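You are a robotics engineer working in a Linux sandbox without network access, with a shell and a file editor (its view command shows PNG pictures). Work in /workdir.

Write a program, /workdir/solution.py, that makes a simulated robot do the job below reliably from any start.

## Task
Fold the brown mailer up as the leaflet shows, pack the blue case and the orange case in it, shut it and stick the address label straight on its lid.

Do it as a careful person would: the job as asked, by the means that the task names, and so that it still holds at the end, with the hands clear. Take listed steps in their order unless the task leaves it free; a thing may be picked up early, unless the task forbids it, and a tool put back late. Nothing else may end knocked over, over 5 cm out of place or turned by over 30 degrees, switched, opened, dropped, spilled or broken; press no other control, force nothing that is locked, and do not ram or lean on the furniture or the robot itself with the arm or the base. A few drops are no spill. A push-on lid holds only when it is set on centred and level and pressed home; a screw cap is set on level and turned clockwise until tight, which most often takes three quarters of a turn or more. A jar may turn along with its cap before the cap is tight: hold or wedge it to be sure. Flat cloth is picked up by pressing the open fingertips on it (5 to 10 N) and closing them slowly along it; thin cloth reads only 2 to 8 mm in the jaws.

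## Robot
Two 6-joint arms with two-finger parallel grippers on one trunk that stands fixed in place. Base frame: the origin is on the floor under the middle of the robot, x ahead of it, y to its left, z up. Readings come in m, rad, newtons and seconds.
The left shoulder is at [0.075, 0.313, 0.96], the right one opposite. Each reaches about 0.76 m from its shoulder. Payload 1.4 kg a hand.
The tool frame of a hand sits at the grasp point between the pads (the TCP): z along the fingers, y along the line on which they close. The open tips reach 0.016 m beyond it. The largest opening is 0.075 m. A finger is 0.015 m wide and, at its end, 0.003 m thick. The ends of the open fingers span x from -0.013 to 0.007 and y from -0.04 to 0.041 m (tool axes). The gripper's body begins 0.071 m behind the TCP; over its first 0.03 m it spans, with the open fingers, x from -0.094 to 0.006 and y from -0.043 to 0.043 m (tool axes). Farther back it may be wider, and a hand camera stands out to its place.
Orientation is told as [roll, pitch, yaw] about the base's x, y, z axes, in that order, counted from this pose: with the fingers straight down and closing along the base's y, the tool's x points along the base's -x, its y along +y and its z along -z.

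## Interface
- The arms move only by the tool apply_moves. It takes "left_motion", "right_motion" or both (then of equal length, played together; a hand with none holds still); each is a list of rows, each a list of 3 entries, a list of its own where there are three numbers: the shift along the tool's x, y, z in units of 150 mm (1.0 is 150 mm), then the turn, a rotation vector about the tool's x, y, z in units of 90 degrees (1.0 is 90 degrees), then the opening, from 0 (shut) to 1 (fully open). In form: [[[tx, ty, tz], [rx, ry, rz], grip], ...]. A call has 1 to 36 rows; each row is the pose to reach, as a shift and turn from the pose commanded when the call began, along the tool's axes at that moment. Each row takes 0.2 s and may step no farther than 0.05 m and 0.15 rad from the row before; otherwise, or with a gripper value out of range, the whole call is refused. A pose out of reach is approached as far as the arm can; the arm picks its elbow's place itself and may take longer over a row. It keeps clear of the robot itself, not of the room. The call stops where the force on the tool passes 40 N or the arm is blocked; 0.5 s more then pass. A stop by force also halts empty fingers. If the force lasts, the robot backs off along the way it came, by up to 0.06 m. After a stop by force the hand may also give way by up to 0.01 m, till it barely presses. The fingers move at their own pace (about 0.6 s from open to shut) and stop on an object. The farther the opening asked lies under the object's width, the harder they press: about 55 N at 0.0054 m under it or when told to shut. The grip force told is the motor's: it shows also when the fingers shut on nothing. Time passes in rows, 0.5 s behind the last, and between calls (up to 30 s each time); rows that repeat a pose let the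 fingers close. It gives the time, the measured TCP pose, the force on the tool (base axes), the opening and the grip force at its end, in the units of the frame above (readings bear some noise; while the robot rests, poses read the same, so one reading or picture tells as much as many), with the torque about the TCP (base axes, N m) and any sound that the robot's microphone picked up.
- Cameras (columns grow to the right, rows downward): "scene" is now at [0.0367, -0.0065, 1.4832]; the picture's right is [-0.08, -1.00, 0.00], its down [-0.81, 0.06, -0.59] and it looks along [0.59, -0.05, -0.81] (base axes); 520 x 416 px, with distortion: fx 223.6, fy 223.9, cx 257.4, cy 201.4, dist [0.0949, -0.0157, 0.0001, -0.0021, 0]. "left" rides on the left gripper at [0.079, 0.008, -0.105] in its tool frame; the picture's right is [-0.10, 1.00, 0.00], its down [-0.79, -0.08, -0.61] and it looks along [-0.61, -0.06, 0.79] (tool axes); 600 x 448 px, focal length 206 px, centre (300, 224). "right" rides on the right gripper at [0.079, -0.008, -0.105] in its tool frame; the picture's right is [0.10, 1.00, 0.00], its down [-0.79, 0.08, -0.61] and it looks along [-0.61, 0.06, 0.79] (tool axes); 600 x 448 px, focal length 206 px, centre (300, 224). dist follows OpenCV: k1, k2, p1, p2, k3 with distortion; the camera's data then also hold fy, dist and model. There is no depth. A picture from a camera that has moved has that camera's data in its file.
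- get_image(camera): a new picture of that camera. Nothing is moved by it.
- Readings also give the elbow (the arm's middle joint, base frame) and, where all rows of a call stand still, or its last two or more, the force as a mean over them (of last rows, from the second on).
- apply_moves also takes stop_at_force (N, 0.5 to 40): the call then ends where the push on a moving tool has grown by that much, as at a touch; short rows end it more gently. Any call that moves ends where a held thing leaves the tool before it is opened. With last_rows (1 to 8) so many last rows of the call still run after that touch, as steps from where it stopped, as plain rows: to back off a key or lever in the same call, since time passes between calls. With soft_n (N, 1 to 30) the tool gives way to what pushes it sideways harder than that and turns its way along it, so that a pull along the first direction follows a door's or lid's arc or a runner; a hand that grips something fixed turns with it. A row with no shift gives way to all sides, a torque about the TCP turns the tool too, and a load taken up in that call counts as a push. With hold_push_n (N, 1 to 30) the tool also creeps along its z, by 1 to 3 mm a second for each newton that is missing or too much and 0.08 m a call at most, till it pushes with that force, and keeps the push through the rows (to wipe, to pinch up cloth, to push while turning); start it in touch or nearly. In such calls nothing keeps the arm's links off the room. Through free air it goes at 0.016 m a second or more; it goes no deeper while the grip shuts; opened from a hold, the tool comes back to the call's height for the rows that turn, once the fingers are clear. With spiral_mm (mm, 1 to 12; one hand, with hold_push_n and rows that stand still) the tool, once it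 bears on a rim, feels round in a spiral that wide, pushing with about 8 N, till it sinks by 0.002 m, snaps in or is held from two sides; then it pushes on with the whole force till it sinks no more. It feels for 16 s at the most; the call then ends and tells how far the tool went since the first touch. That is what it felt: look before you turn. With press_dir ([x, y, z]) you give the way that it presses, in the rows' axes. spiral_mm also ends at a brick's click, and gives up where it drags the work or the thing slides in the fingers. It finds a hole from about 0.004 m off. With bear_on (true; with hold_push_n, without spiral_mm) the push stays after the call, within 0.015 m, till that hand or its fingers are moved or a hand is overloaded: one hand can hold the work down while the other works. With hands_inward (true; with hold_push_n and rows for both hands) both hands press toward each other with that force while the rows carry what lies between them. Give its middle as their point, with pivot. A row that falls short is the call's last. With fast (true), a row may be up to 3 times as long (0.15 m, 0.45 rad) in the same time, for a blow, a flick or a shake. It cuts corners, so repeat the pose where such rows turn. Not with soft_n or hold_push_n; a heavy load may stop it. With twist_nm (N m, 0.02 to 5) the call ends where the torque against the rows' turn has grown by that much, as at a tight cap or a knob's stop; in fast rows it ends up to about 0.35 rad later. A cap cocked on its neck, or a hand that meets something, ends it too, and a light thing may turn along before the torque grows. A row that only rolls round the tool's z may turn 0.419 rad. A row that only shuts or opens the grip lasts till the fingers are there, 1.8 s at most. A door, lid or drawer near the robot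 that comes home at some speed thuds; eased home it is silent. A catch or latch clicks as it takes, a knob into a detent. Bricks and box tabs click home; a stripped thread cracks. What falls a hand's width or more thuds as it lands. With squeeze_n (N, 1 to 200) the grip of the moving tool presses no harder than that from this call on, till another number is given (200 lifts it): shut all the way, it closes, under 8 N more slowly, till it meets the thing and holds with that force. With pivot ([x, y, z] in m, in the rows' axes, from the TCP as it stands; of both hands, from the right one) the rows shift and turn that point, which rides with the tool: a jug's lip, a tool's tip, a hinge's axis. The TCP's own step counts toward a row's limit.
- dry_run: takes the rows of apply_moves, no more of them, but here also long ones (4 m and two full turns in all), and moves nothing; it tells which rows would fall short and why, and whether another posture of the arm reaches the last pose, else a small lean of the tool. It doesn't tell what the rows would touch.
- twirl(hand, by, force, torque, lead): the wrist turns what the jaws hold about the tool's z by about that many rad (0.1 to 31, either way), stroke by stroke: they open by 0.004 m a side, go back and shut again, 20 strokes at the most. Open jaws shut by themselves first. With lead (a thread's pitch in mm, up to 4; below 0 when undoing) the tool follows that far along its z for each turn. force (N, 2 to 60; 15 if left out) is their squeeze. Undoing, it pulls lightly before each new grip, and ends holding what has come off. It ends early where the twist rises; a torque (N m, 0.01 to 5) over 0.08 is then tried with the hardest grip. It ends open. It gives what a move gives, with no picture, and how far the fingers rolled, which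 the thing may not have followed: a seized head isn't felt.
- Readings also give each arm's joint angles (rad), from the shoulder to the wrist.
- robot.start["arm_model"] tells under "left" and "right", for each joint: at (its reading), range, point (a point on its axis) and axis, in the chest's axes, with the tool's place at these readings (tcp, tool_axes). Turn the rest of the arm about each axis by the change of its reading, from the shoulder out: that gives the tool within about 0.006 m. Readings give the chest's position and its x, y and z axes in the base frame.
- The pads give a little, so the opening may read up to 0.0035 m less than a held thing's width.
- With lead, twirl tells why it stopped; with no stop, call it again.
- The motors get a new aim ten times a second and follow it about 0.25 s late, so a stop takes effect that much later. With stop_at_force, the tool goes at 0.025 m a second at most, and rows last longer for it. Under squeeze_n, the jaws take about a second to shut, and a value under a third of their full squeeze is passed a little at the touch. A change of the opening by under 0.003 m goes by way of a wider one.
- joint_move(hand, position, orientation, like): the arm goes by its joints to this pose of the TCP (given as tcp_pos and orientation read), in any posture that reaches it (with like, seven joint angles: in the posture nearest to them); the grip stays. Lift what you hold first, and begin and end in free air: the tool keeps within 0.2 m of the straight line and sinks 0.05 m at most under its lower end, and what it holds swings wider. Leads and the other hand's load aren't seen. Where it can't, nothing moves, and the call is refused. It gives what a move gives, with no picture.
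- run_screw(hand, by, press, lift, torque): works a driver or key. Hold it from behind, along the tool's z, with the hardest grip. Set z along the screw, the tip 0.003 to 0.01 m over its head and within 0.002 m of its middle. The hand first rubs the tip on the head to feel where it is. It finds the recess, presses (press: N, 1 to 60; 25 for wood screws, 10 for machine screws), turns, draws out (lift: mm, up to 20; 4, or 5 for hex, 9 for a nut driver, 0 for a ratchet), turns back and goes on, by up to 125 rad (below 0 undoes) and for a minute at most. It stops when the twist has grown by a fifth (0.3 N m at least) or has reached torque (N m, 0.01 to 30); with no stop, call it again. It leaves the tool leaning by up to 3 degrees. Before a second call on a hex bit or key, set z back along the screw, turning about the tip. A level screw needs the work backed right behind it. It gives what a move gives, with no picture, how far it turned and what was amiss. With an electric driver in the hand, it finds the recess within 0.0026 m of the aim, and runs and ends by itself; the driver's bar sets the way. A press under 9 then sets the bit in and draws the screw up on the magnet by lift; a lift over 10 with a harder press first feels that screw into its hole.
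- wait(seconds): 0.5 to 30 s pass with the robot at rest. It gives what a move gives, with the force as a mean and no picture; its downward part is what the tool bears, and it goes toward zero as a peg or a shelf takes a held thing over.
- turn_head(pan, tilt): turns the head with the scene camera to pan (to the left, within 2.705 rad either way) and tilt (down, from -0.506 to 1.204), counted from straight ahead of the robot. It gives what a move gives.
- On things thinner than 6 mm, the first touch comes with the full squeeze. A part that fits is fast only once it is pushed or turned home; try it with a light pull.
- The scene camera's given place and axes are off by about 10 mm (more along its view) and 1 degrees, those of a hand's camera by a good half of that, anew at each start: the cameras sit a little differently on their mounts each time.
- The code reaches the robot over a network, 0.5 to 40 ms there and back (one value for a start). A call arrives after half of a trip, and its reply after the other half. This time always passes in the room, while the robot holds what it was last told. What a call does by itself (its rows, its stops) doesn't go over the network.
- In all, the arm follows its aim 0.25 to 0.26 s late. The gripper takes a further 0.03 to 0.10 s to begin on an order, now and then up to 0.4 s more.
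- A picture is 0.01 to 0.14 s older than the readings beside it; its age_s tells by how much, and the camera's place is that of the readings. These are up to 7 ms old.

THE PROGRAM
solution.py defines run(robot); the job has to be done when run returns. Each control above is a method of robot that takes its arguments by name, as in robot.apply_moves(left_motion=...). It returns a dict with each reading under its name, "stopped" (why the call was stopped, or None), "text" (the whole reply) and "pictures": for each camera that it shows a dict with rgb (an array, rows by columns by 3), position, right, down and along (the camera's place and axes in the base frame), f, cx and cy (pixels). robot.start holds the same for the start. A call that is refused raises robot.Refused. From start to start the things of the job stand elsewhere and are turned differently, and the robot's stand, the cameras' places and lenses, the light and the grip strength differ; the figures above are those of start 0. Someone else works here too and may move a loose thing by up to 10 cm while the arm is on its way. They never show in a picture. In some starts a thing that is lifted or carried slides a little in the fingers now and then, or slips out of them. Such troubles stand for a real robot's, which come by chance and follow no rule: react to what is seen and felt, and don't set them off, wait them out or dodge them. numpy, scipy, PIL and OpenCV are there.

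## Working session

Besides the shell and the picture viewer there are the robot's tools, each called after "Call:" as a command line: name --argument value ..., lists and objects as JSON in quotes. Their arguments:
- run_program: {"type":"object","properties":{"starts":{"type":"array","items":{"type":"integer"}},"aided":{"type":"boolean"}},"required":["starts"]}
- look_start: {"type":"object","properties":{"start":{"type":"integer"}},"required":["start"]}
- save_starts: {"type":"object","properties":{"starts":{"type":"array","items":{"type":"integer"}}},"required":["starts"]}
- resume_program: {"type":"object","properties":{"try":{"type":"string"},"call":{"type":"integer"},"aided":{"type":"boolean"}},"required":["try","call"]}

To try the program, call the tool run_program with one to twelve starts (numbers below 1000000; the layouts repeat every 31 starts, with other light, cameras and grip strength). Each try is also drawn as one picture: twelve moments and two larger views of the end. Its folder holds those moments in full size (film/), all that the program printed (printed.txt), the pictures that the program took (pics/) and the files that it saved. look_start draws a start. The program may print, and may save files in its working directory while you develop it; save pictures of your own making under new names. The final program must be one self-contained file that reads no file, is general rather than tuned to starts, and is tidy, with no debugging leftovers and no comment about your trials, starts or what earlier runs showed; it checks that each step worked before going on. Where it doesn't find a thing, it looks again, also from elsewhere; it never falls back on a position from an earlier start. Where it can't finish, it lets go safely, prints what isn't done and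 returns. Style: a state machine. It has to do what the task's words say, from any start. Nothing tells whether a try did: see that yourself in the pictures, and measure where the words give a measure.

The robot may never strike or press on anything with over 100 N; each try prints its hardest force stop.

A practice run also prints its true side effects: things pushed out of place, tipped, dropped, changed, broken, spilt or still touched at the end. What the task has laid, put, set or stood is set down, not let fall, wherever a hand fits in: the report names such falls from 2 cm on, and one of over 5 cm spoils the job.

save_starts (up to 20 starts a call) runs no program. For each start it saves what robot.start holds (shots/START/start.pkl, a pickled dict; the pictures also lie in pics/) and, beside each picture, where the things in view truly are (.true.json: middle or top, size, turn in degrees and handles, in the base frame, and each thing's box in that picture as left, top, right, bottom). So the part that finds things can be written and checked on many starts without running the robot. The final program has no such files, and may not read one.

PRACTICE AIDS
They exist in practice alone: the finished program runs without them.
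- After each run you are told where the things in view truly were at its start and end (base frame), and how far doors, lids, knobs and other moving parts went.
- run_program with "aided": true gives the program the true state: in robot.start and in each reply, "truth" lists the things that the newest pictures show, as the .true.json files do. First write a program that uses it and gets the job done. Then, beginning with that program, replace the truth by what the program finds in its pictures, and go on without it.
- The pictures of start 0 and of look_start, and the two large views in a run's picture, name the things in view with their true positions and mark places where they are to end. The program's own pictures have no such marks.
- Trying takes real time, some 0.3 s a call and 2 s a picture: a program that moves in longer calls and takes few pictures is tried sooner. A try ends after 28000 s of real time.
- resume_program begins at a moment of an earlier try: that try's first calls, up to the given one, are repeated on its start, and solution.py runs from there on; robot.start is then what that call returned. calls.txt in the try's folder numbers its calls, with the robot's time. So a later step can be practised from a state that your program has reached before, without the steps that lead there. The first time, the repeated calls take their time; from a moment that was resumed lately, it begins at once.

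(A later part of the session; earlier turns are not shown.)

```bash
cd /workdir; sed -n 1,290p dev/x.py
```

```text
# ---- dev helpers
import pickle
np.set_printoptions(precision=1,suppress=True,linewidth=220)
LOG=open('log.txt','a')
def log(*a): print(*a,file=LOG,flush=True)
def true_mailer(r):
    f={}; m=None
    for t in r.get('truth',[]):
        if 'now' in t and 'mailer' in t['name']:
            n=t['name'][13:].replace('wall top','top').replace(' wall','').replace('lid wing','wing').replace('lid tuck flap','flap').replace('tuck ','').replace('lid flap','flap'); f[n]=t['now']*DEG
        if t['name']=='brown mailer': m=t
    if m is None: return None
    M=Mailer(m['centre'][0],m['centre'][1],m['yaw']*DEG,f); M.z=m['centre'][2]-0.741; M.tilt=m['tilt']; M.seen=f; return M
short=lambda n:''.join(w[0] for w in n.split()) if ' ' in n else n
class X(Rig):
    def __init__(s,robot,cal=None):
        super().__init__(robot); s.L=[robot.start]; s.m=None
        if cal:
            for h in HANDS:
                x=np.array(cal[h]); a=s[h]; a.offsets,a.shift,a.mount_p,a.mount_R=x[:6],x[6:9],x[9:12],rot(x[12:15]); a.resync(a.goal.grip)
    def take(s,r):
        super().take(r); s.L.append(r)
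        for l in r['text'].split('\n'):
            if l and (':' not in l or any(k in l for k in('reach','sound','heard','click','stop'))) and 'so far' not in l: log('   >>',l[:230])
    def pic(s,c):
        r=s.robot.get_image(camera=c); s.L.append(r); return r['pictures'][c]
    def see(s):
        M=true_mailer(s.L[-1])
        if s.m is not None: M.folds=s.m.folds|M.seen
        s.m=M; return s.m
    def rep(s,tag,h=None,finger=0):
        M=true_mailer(s.L[-1]); m=s.m; o=[tag]
        if h: a=s[h]; o+=[h[0],'tip',m.own(a.tip(finger)),'lag',m.own(a.pose[0])-m.own(a.goal.p),'F',(a.force@rot_z(m.yaw)).round(),'g%.1f/%.0f'%(a.gap*1000,s.reply[h+'_grip_force'])]
        if M: o+=[' '.join('%s %.0f'%(short(k),v/DEG) if abs(v)>8*DEG else '%s %.1f'%(short(k),v/DEG) for k,v in sorted(M.seen.items()) if abs(v)>1.5*DEG or short(k) in s.watch),'| m %.0f %.0f %.0f'%(*m.own(M.middle)[:2],wrap(M.yaw-m.yaw)/DEG),'z%.0f t%d'%(M.z*1000,M.tilt) if M.tilt or M.z>0.0015 else '']
        B=[arm_balls(k,Way(*s[k].pose,s[k].gap/OPENING)) for k in HANDS]
        if all(x is not None for x in B) and gap_between(*B)<0.02: o.append('HANDS %.0f'%(gap_between(*B)*1000))
        log(*o)
    watch=()
    blocks={}
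    def space(s,h,m='now',but=()):
        return Space(s[h],{k:v for k,v in s.blocks.items() if k not in but},s.m if m=='now' else m,Way(*s[OTHER[h]].pose,s[OTHER[h]].goal.grip))
    def mv(s,h,*ways,check=True,**k):
        sp=s.space(h,m=None)
        for w in ways:
            g=sp.gaps(w); g.pop('table'); n=min(g,key=g.get)
            if g[n]<0.006 and check: log('   CHECK',h,n,'%.0f'%(g[n]*1000),'at',s.m.own(w.p).round())
        return s.move({h:list(ways)},**k)
    def go(s,h,w,**k):
        sp=s.space(h,**k); g=sp.gaps(w); n=min(g,key=g.get)
        if g[n]<0.004: log('   tight goal',h,n,'%.0f'%(g[n]*1000))
        return s.move({h:sp.route(s[h].goal,w)},step=0.045,turn=0.14)
    def travel(s,goals):
        for h,w in goals.items(): s.go(h,w)
    def park(s,*hs):
        s.travel({h:PARK[h] for h in hs or HANDS})
    def look(s):
        s.pic('scene'); s.see()
        for t in s.L[-1]['truth']:
            if t['name'].endswith(' case'): s.blocks[t['name']]=Block([*t['centre'][:2],t['foot_top_z'][1]],t['size'][:2],t['yaw']*DEG)
        return s.m
    def keep(s,name):
        pickle.dump({h:s[h].__dict__|{'goal':s[h].goal.__dict__} for h in HANDS}|{'blocks':{k:v.__dict__ for k,v in s.blocks.items()},'m':(s.m.x,s.m.y,s.m.yaw,s.m.folds)},open(name+'.pkl','wb'))
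        log('kept',name,'t',s.reply['time'])
    def restore(s,path):
        d=pickle.load(open(path,'rb')); s.m=Mailer(*d['m']); s.L.append(s.robot.start); s.blocks={k:Block(**v) for k,v in d['blocks'].items()}
        for h in HANDS:
            s[h].__dict__.update(d[h]); s[h].update(s.robot.start); s[h].goal=Way(**{k:v for k,v in d[h]['goal'].items() if k!='f'})
CAL={
13 : {'left': [-0.01341, -0.00435, 0.01973, -0.08834, -0.01949, 0.02271, -0.01828, -0.00077, 0.00343, -0.00102, -0.00514, -0.00043, 0.00178, 0.0021, 0.00702], 'right': [0.01374, 0.00751, -0.00225, -0.00973, 0.02368, -0.03102, -0.0014, -0.00084, 0.00358, 0.00233, -0.00568, -0.0125, -0.00222, -0.00245, 0.00243]} ,
26 : {'left': [-0.00039, 0.00156, 0.00638, -0.02354, 0.00656, -0.01602, -0.00381, 0.00096, 0.00055, -0.00261, -0.00337, 0.00038, -0.00731, -0.01059, -0.00729], 'right': [0.00598, 0.00073, 0.00699, -0.05113, 0.03329, 0.0428, -0.01007, 0.00103, 0.00346, -0.00158, 0.00299, 0.0092, 3e-05, -0.00954, -0.01232]} ,
7 : {'left': [-0.00855, -0.00104, 0.01366, -0.03072, -0.00226, 0.01915, -0.00601, -0.00146, 0.00286, -0.00479, -0.00495, 0.00958, 7e-05, -0.01451, -0.00249], 'right': [0.00426, 0.0061, -0.00251, -0.04505, 0.02008, 0.00428, -0.01015, -6e-05, 0.00068, -0.01244, 0.00529, 0.0188, 0.00578, -0.0007, 0.00324]} ,
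}

def lean(beta,toward):
    """finger direction when the wrist leans by beta (deg) toward an azimuth (deg)"""
    return [-np.sin(beta*DEG)*np.cos(toward*DEG),-np.sin(beta*DEG)*np.sin(toward*DEG),-np.cos(beta*DEG)]
def drag(b,to,pts=None,R=None,F=6):
    m=b.see(); a=wrap(to[2]*DEG-m.yaw); mid=Mailer(0,0,m.yaw+a/2)
    pts=pts or {h:mid.own(mid.middle+[0,0.088*SIDE[h],0])[:2] for h in HANDS}
    R=R or {h:aim(lean(25,SIDE[h]*125),[-1,0,0]) for h in HANDS}
    at=lambda h,k,z=3:Mailer(m.x+(to[0]-m.x)*k,m.y+(to[1]-m.y)*k,m.yaw+a*k).at(*pts[h],z)
    W=lambda h,k,z=3,F=0,mu=0:at_tip(at(h,k,z),R[h],0,push=mu*F*unit(at(h,k+.01)-at(h,k))-F*EZ)
    b.travel({h:W(h,0,70) for h in HANDS}); b.move({h:[W(h,0,8),W(h,0,3,F)] for h in HANDS},step=0.015)
    n=int(max(np.linalg.norm(at(h,1)-at(h,0)) for h in HANDS)/0.012)+1
    b.move({h:[W(h,k,3,F,0.62) for k in np.linspace(0,1.04,n+1)] for h in HANDS},rest=1)
    b.move({h:[W(h,1.04,3,F),W(h,1.04),W(h,1.04,70)] for h in HANDS}); m=b.see(); log('dragged',to,m.x,m.y,m.yaw/DEG)
def hold(b,h,x,y,R,F=16,g=0.0,z=3):
    w=at_tip(b.m.at(x,y,z),R,g)
    b.go(h,w.but([0,0,.025])); b.move({h:[w.but([0,0,.01]),w.but([0,0,.004]),w,w.but(push=[0,0,-2]),w.but(push=[0,0,-F])]},step=0.008,ramp=3); b.rep('hold',h); b.see()
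def unhold(b,h,up=0.03):
    w=b[h].goal.but(push=[0,0,0]); b.move({h:[w,w.but([0,0,up])]},ramp=5)
def ear_way(m,h,wall,th,ph,r,psi,gam,g,off=0,y=74,N=0,T=0,down=0):
    """outer pad's end at r along the ear (off below its middle plane); tool plane at psi"""
    s=-SIDE[h]; k=1 if wall=='back' else -1; ear='%s %s ear'%(h,wall)
    Re,t=m.folded({wall:th*DEG,ear:ph*DEG}).frames()[ear]; Rp=m.folded({wall:th*DEG,ear:psi*DEG}).frames()[ear][0]
    c,n=np.cos(gam*DEG),np.sin(gam*DEG); R=Rp@aim([-s*c,-k*n,0],[s*n,-k*c,0]); f=-np.sign(R[:,1]@Rp[:,2])
    w=at_tip(Re@(np.array([s*(80+r),k*y,1.5-off])/1000)+t,R,g,f,push=Re@[-s*N,0,T]-down*EZ); w.f=f; return w
def tool(m,az,el,roll=0,cam=1):
    """finger axis from tip to wrist at azimuth az / elevation el (mailer frame); roll 0: pads face up/down; cam +1: camera at az+90"""
    d=np.array([np.cos(el*DEG)*np.cos(az*DEG),np.cos(el*DEG)*np.sin(az*DEG),np.sin(el*DEG)])
    c=cam*np.array([-np.sin(az*DEG),np.cos(az*DEG),0]); up=np.cross(d,c)*cam
    return m.aim(-d,c*np.cos(roll*DEG)+up*np.sin(roll*DEG))
def lower(R): return -np.sign(R[2,1])
def wall_pt(m,wall,x,r,th,off=0):
    k=1 if wall=='back' else -1; t=th*DEG; off=off+1.5
    return m.at(x,k*(49.4+r*np.cos(t)+off*np.sin(t)),1.5+r*np.sin(t)-off*np.cos(t))
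def scoop_ear(b,h,wall,az=0,cam=-1):
    """lift an ear by friction, then slide the lower finger in under it and under the wall's end"""
    m=b.m; s=-SIDE[h]; k=1 if wall=='back' else -1; A=lambda a:a if s>0 else 180-a; cam=cam*s
    def W(th,r,B,off=0,N=0,down=0,y=72,T=0,g=.6,a=0):
        t=th*DEG; R=tool(m,A(a*k),90-B,0,cam)
        return at_tip(m.at(s*(80+r*np.cos(t)+off*np.sin(t)),k*y,1.5+r*np.sin(t)-off*np.cos(t)),R,g,lower(R),push=m.way(s*(-N*np.cos(t)-T*np.sin(t)),0,T*np.cos(t)-N*np.sin(t)-down))
    mv=lambda *w,**k: b.move({h:list(w)},**k); f=lower(W(0,0,8).R)
    b.travel({h:W(0,54,8,-40)}); N=5
    for top in (18,24,36):
        mv(W(0,54,8,-6),W(0,54,8,0,down=2),W(0,44,8,0,N=2,down=3),W(0,44,8,0,N=N,down=3),step=0.01)
        mv(*[W(th,44,8,1,N=N,T=0.05*min(th,12+0.5*(th-12))) for th in (top/3,top*2/3,top)],rest=1); b.rep('ear up',h,f)
        mv(W(12,44,8,1,N=N-1),W(12,56,8),W(0,56,8,-12)); b.rep('  released',h,f)
    mv(W(5,56,40),W(0,54,40,down=2),W(0,38,45,down=2,N=1,y=74),step=0.01); b.rep('under ear',h,f)
    mv(W(0,25,52,down=2,N=1,y=80,g=.6,a=az/2),W(0,10,56,down=2,N=2,y=88,g=.6,a=az),step=0.01); b.rep('under ear',h,f)
    mv(W(0,-12,56,down=2,N=5,y=90,g=.6,a=az),step=0.008); b.rep('under wall',h,f)
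def wall_way(m,wall,x,r,th,R,g,off=0,F=0,down=0):
    k=1 if wall=='back' else -1; t=th*DEG
    return at_tip(wall_pt(m,wall,x,r,th,off),R,g,lower(R) if g else 0,push=m.way(0,-k*F*np.sin(t),F*np.cos(t)-down))
def stiffness(h,w):
    p,R,points,axes=chain(h,joints_for(h,w.p,w.R)); J=np.cross(axes,p+R[:,2]*TIP-points)
    return np.linalg.inv(J.T@(J/STIFFNESS[:,None]))
def stroke(b,h,ways,frames,limit=8,gain=0.7,tag=None,every=1,extra=None,finger=0):
    extra=np.zeros(3) if extra is None else extra
    for i,(w,Q) in enumerate(zip(ways,frames)):
        b.move({h:w.but(push=w.push+Q@extra)},step=0.015)
        a=b[h]; err=w.p+w.R[:,2]*TIP-a.pose[0]-a.pose[1][:,2]*TIP
        extra=extra+gain*Q.T@stiffness(h,w)@err; extra*=min(1,limit/np.linalg.norm(extra))
        if tag and (i%every==0 or i==len(ways)-1): b.rep('%s %s f%s'%(tag,i,Q.T@w.push+extra),h,finger)
    return extra
def edge_way(m,h,wall,th,r,B,x,g,off=0,N=0,T=0,down=0,cam=None):
    """lower pad's end r from a wall's crease, off outside its middle plane; the hand leans B away from the crease"""
    k=1 if wall=='back' else -1; t=th*DEG; R=m.aim(lean(B,90*k),[-1,0,0] if cam is None else cam); f=np.sign(R[:,1]@m.way(0,k,-0.001)) if g else 0
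    w=at_tip(m.at(x,k*(49.4+r*np.cos(t)+off*np.sin(t)),1.5+r*np.sin(t)-off*np.cos(t)),R,g,f,push=m.way(0,-k*(N*np.cos(t)+T*np.sin(t)),T*np.cos(t)-N*np.sin(t)-down)); w.f=f; return w
def scoop_flap(b,h,x=0):
    m=b.m; W=lambda z,r,B,g=.6,**k: edge_way(m,h,'back',0,r,B,x,g,-z,**k); f=W(0,0,8).f; mv=lambda *w,**k: b.move({h:list(w)},**k)
    b.travel({h:W(30,209,8)})
    mv(W(6,209,8),W(0,209,8,down=2),W(0,198.6,8,N=2,down=3),W(0,198.6,8,N=4,down=3),step=0.01); b.rep('in',h,f)
    mv(W(10,198,8,N=4,T=.3),W(24,197,8,N=4,T=.6),rest=1); b.rep('up',h,f)
    mv(W(10,198,8,N=3),W(8,210,8)); b.rep('released',h,f)
    mv(W(5,212,42),W(0,208,42,down=2),W(0,190,45,down=2,N=1.5),W(0,180,48,down=2,N=2),step=0.01); b.rep('under',h,f)
def on_panel(m,name,x,y,z=1.5):
    R,t=m.frames()[name]; return R@np.array([x,y,z])/1000+t,R
def flap_way(m,th,r,B,g=.6,x=-40,off=0,N=0,T=0,down=0,front=0,lid=None):
    M=m.folded({'back':th*DEG,'lid':(min(th,12) if lid is None else lid)*DEG}); p,Q=on_panel(M,'flap',x,49.4+r,1.5-off)
    c=m.at(0,-49.4,1.5); F=rot(m.way(front*DEG,0,0)); p=c+F@(p-c); Q=F@Q
    R=m.aim(lean(B,90),[-1,0,0]); f=np.sign(R[:,1]@m.way(0,1,-0.001))
    w=at_tip(p,R,g,f,push=Q@[0,-N,T]-down*EZ); w.f=f; return w

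ROOM13={'switches':Block([0.59,0.65,0.83],[0.08,0.52],0),'chart':Block([0.755,0.66,1.0],[0.09,0.46],0),'leaflet':Block([0.82,-0.02,1.0],[0.06,0.36],0),'feeder':Block([0.559,-0.33,0.815],[0.12,0.118],-79*DEG)}
def move_case(b,name,x,y,yaw):
    h='left'; c=b.blocks[name]; sp=b.space(h,but=[name]); best=None
    for flip in (0,np.pi):
      for end in (yaw*DEG,yaw*DEG+np.pi):
        for tilt,side in [(t,s) for t in (0,-12,12,-24,24,-36,36) for s in (0,-9,9)]:
            W=[at_tip(np.array([*p,TABLE+0.004+abs(tilt)*1e-4+abs(side)*4e-4]),rot_z(a+flip+np.pi/2)@DOWN@rot_x(side*DEG)@rot_y(tilt*DEG),0.85) for p,a in((c.top[:2],c.yaw),((x,y),end))]
            g=min(min(sp.gap(w.but([0,0,z]),['table','front','floor']) for z in(0,0.04)) for w in W)
            sc=min(g,0.02)-abs(tilt)*1e-4-abs(side)*5e-4-abs(wrap(end-c.yaw))*1e-3
            if best is None or sc>best[0]: best=sc,(tilt,side),W
    log(name,best[:2]); a,z=best[2]
    b.go(h,a.but([0,0,0.05])); b.move({h:a},step=0.02); b.move({h:a.but(grip=0)},rest=1,squeeze_n=20); log('gap',b[h].gap)
    b.move({h:[a.but([0,0,0.03],0)]+sp.line(a.but([0,0,0.03],0),z.but([0,0,0.03],0))+[z.but([0,0,0.008],0),z.but(grip=0)]},step=0.025,rest=1)
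    b.move({h:[z,z.but([0,0,0.001]),z.but([0,0,0.06])]},squeeze_n=200); b.blocks[name]=Block([x,y,0.757],c.size,yaw*DEG)
SPOTS=[(x*s,y) for s in(1,-1) for x,y in((110,0),(110,30),(110,-30),(170,0),(100,-75),(55,-75),(100,75),(50,130),(50,175),(95,160),(40,222),(55,0))]+[(0,-70),(0,222),(0,150)]
def slide_step(b,to,F=6):
    m=b.m; a=wrap(to.yaw-m.yaw); mid=lambda k:Mailer(m.x+(to.x-m.x)*k,m.y+(to.y-m.y)*k,m.yaw+a*k)
    R={h:aim(lean(20,SIDE[h]*135),[-1,0,0]) for h in HANDS}
    W=lambda h,p,k,z=3,F=0,mu=0:at_tip(mid(k).at(*p,z),R[h],0,push=mu*F*unit(mid(k+.01).at(*p,0)-mid(k).at(*p,0)+1e-9)-F*EZ)
    ok={h:[p for p in SPOTS if all(Space(b[h],b.blocks).gap(W(h,p,k),['table'])>0.012 and mid(k).at(*p,0)[0]>0.33 for k in(0,.5,1))] for h in HANDS}
    pairs=sorted(((p,q) for p in ok['left'] for q in ok['right']),key=lambda pq:-min(min((mid(k).at(*pq[0],0)-mid(k).at(*pq[1],0))[1] for k in(0,1)),0.3))
    p,q=pairs[0]; pts={'left':p,'right':q}
    for h in HANDS: b.go(h,W(h,pts[h],0,45))
    b.move({h:[W(h,pts[h],0,8),W(h,pts[h],0,3,F)] for h in HANDS},step=0.015)
    n=int(max(np.linalg.norm(mid(1).at(*pts[h],0)-mid(0).at(*pts[h],0)) for h in HANDS)/0.012)+1
    b.move({h:[W(h,pts[h],k,3,F,0.62) for k in np.linspace(0,1,n+1)] for h in HANDS},rest=1)
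    lag={h:(b[h].tip()-mid(1).at(*pts[h],3))*1000 for h in HANDS}
    b.move({h:[W(h,pts[h],1,3,F),W(h,pts[h],1),W(h,pts[h],1,45)] for h in HANDS}); m=b.see(); log('slid',pts,'to %.3f %.3f %.0f got %.3f %.3f %.0f'%(to.x,to.y,to.yaw/DEG,m.x,m.y,m.yaw/DEG),lag)
def slide(b,x,y,yaw):
    goal=Mailer(x,y,yaw*DEG); c=goal.at(0,40,0)
    for _ in range(7):
        m=b.m; a=wrap(goal.yaw-m.yaw)
        if abs(a)<3*DEG and np.hypot(m.x-x,m.y-y)<0.01: return
        a=m.yaw+a/np.ceil(abs(a)/(50*DEG)+1e-9); p=c-rot_z(a)@[0,0.04,0]
        slide_step(b,Mailer(p[0],p[1],a))
FAKE=False
def lid_way(m,th,r,B,g=.6,x=0,off=0,N=0,T=0,down=0,cam=(-1,0,0),az=90):
    """finger end at flat distance r from the back crease, lid and flap bent elastically"""
    M=m.folded({'back':th*DEG,'lid':min(th*.55,9)*DEG,'flap':min(th*.17,3)*DEG}); n='back' if r<55 else 'lid' if r<151 else 'flap'
    p,Q=on_panel(M,n,x,49.4+r,1.5-off); u=unit(p-m.at(x,49.4,1.5)); v=np.cross(m.way(1,0,0),u)
    R=m.aim(lean(B,az),cam); f=np.sign(R[:,1]@m.way(0,1,-0.001)) if g else 0
    w=at_tip(p,R,g,f,push=-N*u+T*v-down*EZ); w.f=f; return w
def toolq(m,az,el,gam=0,cam=1,roll=0):
    """as tool(), then swung by gam about the pads' normal toward the camera side"""
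    return tool(m,az,el,roll,cam)@rot_y(-gam*DEG)
def chain_way(m,h,th,r,B,gam=0,off=0,g=0.6,N=0,T=0,down=0,y=-24):
    """lower pad's end r from the side crease along the straight chain at th"""
    s=-SIDE[h]; t=th*DEG; R=toolq(m,90-90*s,90-B,gam,-s); f=lower(R) if B<=89 else 0
    if B<0: f=lower(toolq(m,90-90*s,80,gam,-s))
    w=at_tip(m.at(s*(83.3+r*np.cos(t)+off*np.sin(t)),y,1.5+r*np.sin(t)-off*np.cos(t)),R,g,f,push=m.way(-s*(N*np.cos(t)+T*np.sin(t)),0,T*np.cos(t)-N*np.sin(t)-down)); w.f=f; return w
def front_way(m,th,r,el,gam=30,x=20,off=0,g=0.3,T=0,N=0,down=0,az=-90):
    t=th*DEG; R=toolq(m,az,el,gam,1); f=lower(toolq(m,az,45,gam,1))
    w=at_tip(wall_pt(m,'front',x,r,th,off-1.5),R,g,f,push=m.way(0,N*np.cos(t)+T*np.sin(t),T*np.cos(t)-N*np.sin(t)-down)); w.f=f; return w

def scoop_chain(b,h):
    m=b.m; W=lambda *a,**k:chain_way(m,h,*a,**k); f=W(0,0,10).f
    b.go(h,W(0,123,10,off=-25))
    b.mv(h,W(0,122,10,off=-5),W(0,122,10,down=1.5),W(0,115,10,N=2,down=2),W(0,115,10,N=3.5,down=2),step=0.007,ramp=1)
    b.mv(h,W(0,115,10,N=3),W(9,115,10,N=3,T=.5),W(3,115,10,N=2),W(3,124,10),step=0.01); b.rep('released',h,f)
    b.mv(h,W(3,128,42),step=0.02); b.mv(h,W(0,124,42,down=1.2),W(0,112,42,N=1,down=1.2),W(0,110,45,N=2,down=1),W(2,106,58,N=2),W(2,98,58,N=2),step=0.005,ramp=1); b.rep('under',h,f)
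    return W
def plate_way(m,th,r,el,gam=30,x=20,off=0,g=0.3,T=0,N=0,down=0,az=-90,y0=49.4,f=None):
    """lower pad's end under a plate that turns about the line y0"""
    t=th*DEG; R=toolq(m,az,el,gam,1); f=lower(toolq(m,az,45,gam,1)) if f is None else f
    w=at_tip(m.at(x,y0-r*np.cos(t)-off*np.sin(t),1.5+r*np.sin(t)-off*np.cos(t)),R,g,f,push=m.way(0,N*np.cos(t)+T*np.sin(t),T*np.cos(t)-N*np.sin(t)-down)); w.f=f; return w
def leanings(leans=(0,15,28,40),step=30,cams=45):
    return [(B,aim(lean(B,a),[np.cos(c*DEG),np.sin(c*DEG),0])) for B in leans for a in(range(0,360,step) if B else [0]) for c in range(0,360,cams)]
def choose(b,h,cands,states,but=(),cap=0.02,tag=''):
    """cands: (cost, [way per state]); states: (mailer, other way)"""
    sp=[Space(b[h],b.blocks,m,o) for m,o in states]; best=(-9,None,None)
    for cost,ws in sorted(cands,key=lambda c:c[0]):
        if cap-cost<=best[0]: break
        if min(b[h].joint_margin(w) for w in ws)*0.4-cost<best[0]: continue
        g=cap; why='ok'
        for i,(s,w) in enumerate(zip(sp,ws)):
            G={k:v for k,v in s.gaps(w).items() if k not in but}; n=min(G,key=G.get)
            if G[n]<g: g,why=G[n],(i,n)
            if g-cost<best[0]: break
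        else: best=(g-cost,ws,(g,why))
    R=best[1][0].R; d=-R[:,2]
    log('chose',tag,h,'gap %.0f'%(best[2][0]*1000),best[2][1],'lean %.0f az %.0f cam %.0f'%(np.arccos(d[2])/DEG,np.arctan2(d[1],d[0])/DEG,np.arctan2(R[1,0],R[0,0])/DEG)); return best[1]
def now(b,h): return Way(*b[h].pose,b[h].goal.grip)
def hold_at(b,h,x,y,states,panel,F=16):
    p=b.m.at(x,y,3); ws=choose(b,h,[(B*1e-4,[at_tip(p+[0,0,0.001],R)]*len(states)) for B,R in leanings()],states,but=('table',)+panel,tag='hold')
    m=b.m; hold(b,h,x,y,ws[0].R,F); b.m=Mailer(m.x,m.y,m.yaw,b.m.folds)
def pinch_chain(b,h):
    m=b.m; W=lambda *a,**k:chain_way(m,h,*a,**k); f=W(0,0,10).f
    b.go(h,W(0,123,10,off=-25))
    b.mv(h,W(0,122,10,off=-5),W(0,122,10,down=1.5),W(0,115,10,N=2,down=2),W(0,115,10,N=3.5,down=2),step=0.007,ramp=1)
    b.mv(h,W(0,115,10,N=3),W(9,115,10,N=3,T=.5),W(3,115,10,N=2),W(3,124,10),step=0.01); b.rep('released',h,f)
    b.mv(h,W(3,128,42,g=.3),step=0.02); V=lambda *a,**k:W(*a,g=.3,**k)
    b.mv(h,V(0,124,42,down=1.2),V(0,112,42,N=1,down=1.2),V(0,110,45,N=2,down=1),V(2,106,60,N=2),V(3,98,60,N=2),step=0.005,ramp=1); b.rep('under',h,f)
    b.mv(h,V(12,98,62,N=2,T=.5),V(12,96,62,N=2,T=.5),step=0.008); b.rep('up',h,f)
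    tip=b[h].tip(f); R=b[h].goal.R
    b.mv(h,at_tip(tip,R,.3,f,push=m.way(SIDE[h]*1,0,0.5)),at_tip(tip,R,0.04,f,push=[0,0,.5])); b.mv(h,b[h].goal.but(grip=0),rest=1); b.rep('pinched',h,f)
    return W
def turned(w,c,v,shift=(0,0,0),**k):
    Q=rot(v); return Way(c+Q@(w.p-c)+shift,Q@w.R,k.get('grip',w.grip),k.get('push',w.push))
def where(b,*names):
    for t in b.L[-1]['truth']:
        for n in names:
            if t['name']=='brown mailer '+n: log('   at',n,b.m.own(np.array(t['centre'])))
def wall_pinch(m,th,r=25,x=32,gam=30,g=0,down=0,T=0,up=0):
    """pinch on the front wall, tips r from the crease"""
    t=th*DEG; return at_tip(wall_pt(m,'front',x,r,th,-1.5)+EZ*up,toolq(m,-90,th,gam,1),g,push=m.way(0,T*np.sin(t),T*np.cos(t)-down))
def plate_pinch(m,th,phi,r=16,x=29,gam=20,g=0,push=(0,0),up=0):
    """pinch on the front wall while the floor stands at th about the back crease"""
    t,u=th*DEG,(th+phi)*DEG
    return at_tip(m.at(x,49.4-98.8*np.cos(t)-r*np.cos(u),1.5+98.8*np.sin(t)+r*np.sin(u)+up),toolq(m,-90,th+phi,gam,np.sign(x)),g,push=m.way(0,*push))
def about_crease(m,yaw,y0=49.4,to=None):
    c=m.at(0,y0,0) if to is None else np.array([*to,TABLE]); p=c-rot_z(yaw*DEG)@[0,y0/1000,0]; return Mailer(p[0],p[1],yaw*DEG)
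def plane(b):
    T={t['name'][13:]:np.array(t['centre']) for t in b.L[-1]['truth'] if 'centre' in t and t['name'].startswith('brown')}
    ref={'front wall':(0,-76.7),'left front ear':(-102,-76),'right front ear':(102,-76),'':(0,0),'back wall':(0,77),'left back ear':(-102,76),'right back ear':(102,76)}
    k=[n for n in ref if n in T]; A=np.array([[*ref[n],0] for n in k])/1000; B=np.array([T[n] for n in k])
    Q=Rotation.align_vectors(B-B.mean(0),A-A.mean(0))[0].as_matrix(); c=B.mean(0)-Q@A.mean(0); own=rot_z(-b.m.yaw)@Q
    log('   plane',len(k),'centre',b.m.own(c),'yaw/roll/pitch',Rotation.from_matrix(own).as_euler('ZYX')/DEG,'front45',b.m.own(c+Q@[.045,-.104,0])); return c,Q
def ear_tip(m,h,wall,phi,r=31,up=27,off=4.5):
    s=-SIDE[h]; k=1 if wall=='back' else -1; n='%s %s ear'%(h,wall); M=m.folded({n:phi*DEG}); p,Q=on_panel(M,n,s*(80+r),k*(49.4+up),-off); return p,Q,M,n
def pick(b,h,pts,states,touch,cands,tag='',cap=0.015,g=0,free=0):
    best=(-9,); sps=[Space(b[h],b.blocks,M,now(b,OTHER[h])) for M in states]
    for cost,R in sorted(cands,key=lambda c:c[0]):
        if cap-cost<=best[0]: break
        ws=[at_tip(p,R,g) for p in pts]
        if min(b[h].joint_margin(w) for w in ws)*0.4-cost<best[0]: continue
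        lo,why=cap,'ok'
        for i,(sp,w) in enumerate(zip(sps,ws)):
            G={k:v+((0.014 if i>=free else 0.005) if k in touch else 0) for k,v in sp.gaps(w).items()}; n=min(G,key=G.get)
            if G[n]<lo: lo,why=G[n],(i,n)
            if lo-cost<best[0]: break
        else: best=(lo-cost,R,lo,why)
    R=best[1]; d=-R[:,2]@rot_z(b.m.yaw); c=R[:,0]@rot_z(b.m.yaw)
    log('picked',tag,h,'gap %.0f'%(best[2]*1000),best[3],'own lean %.0f az %.0f cam %.0f'%(np.arccos(d[2])/DEG,np.arctan2(d[1],d[0])/DEG,np.arctan2(c[1],c[0])/DEG)); return R
def fold_ear(b,h,wall,top=158,T=1.3):
```

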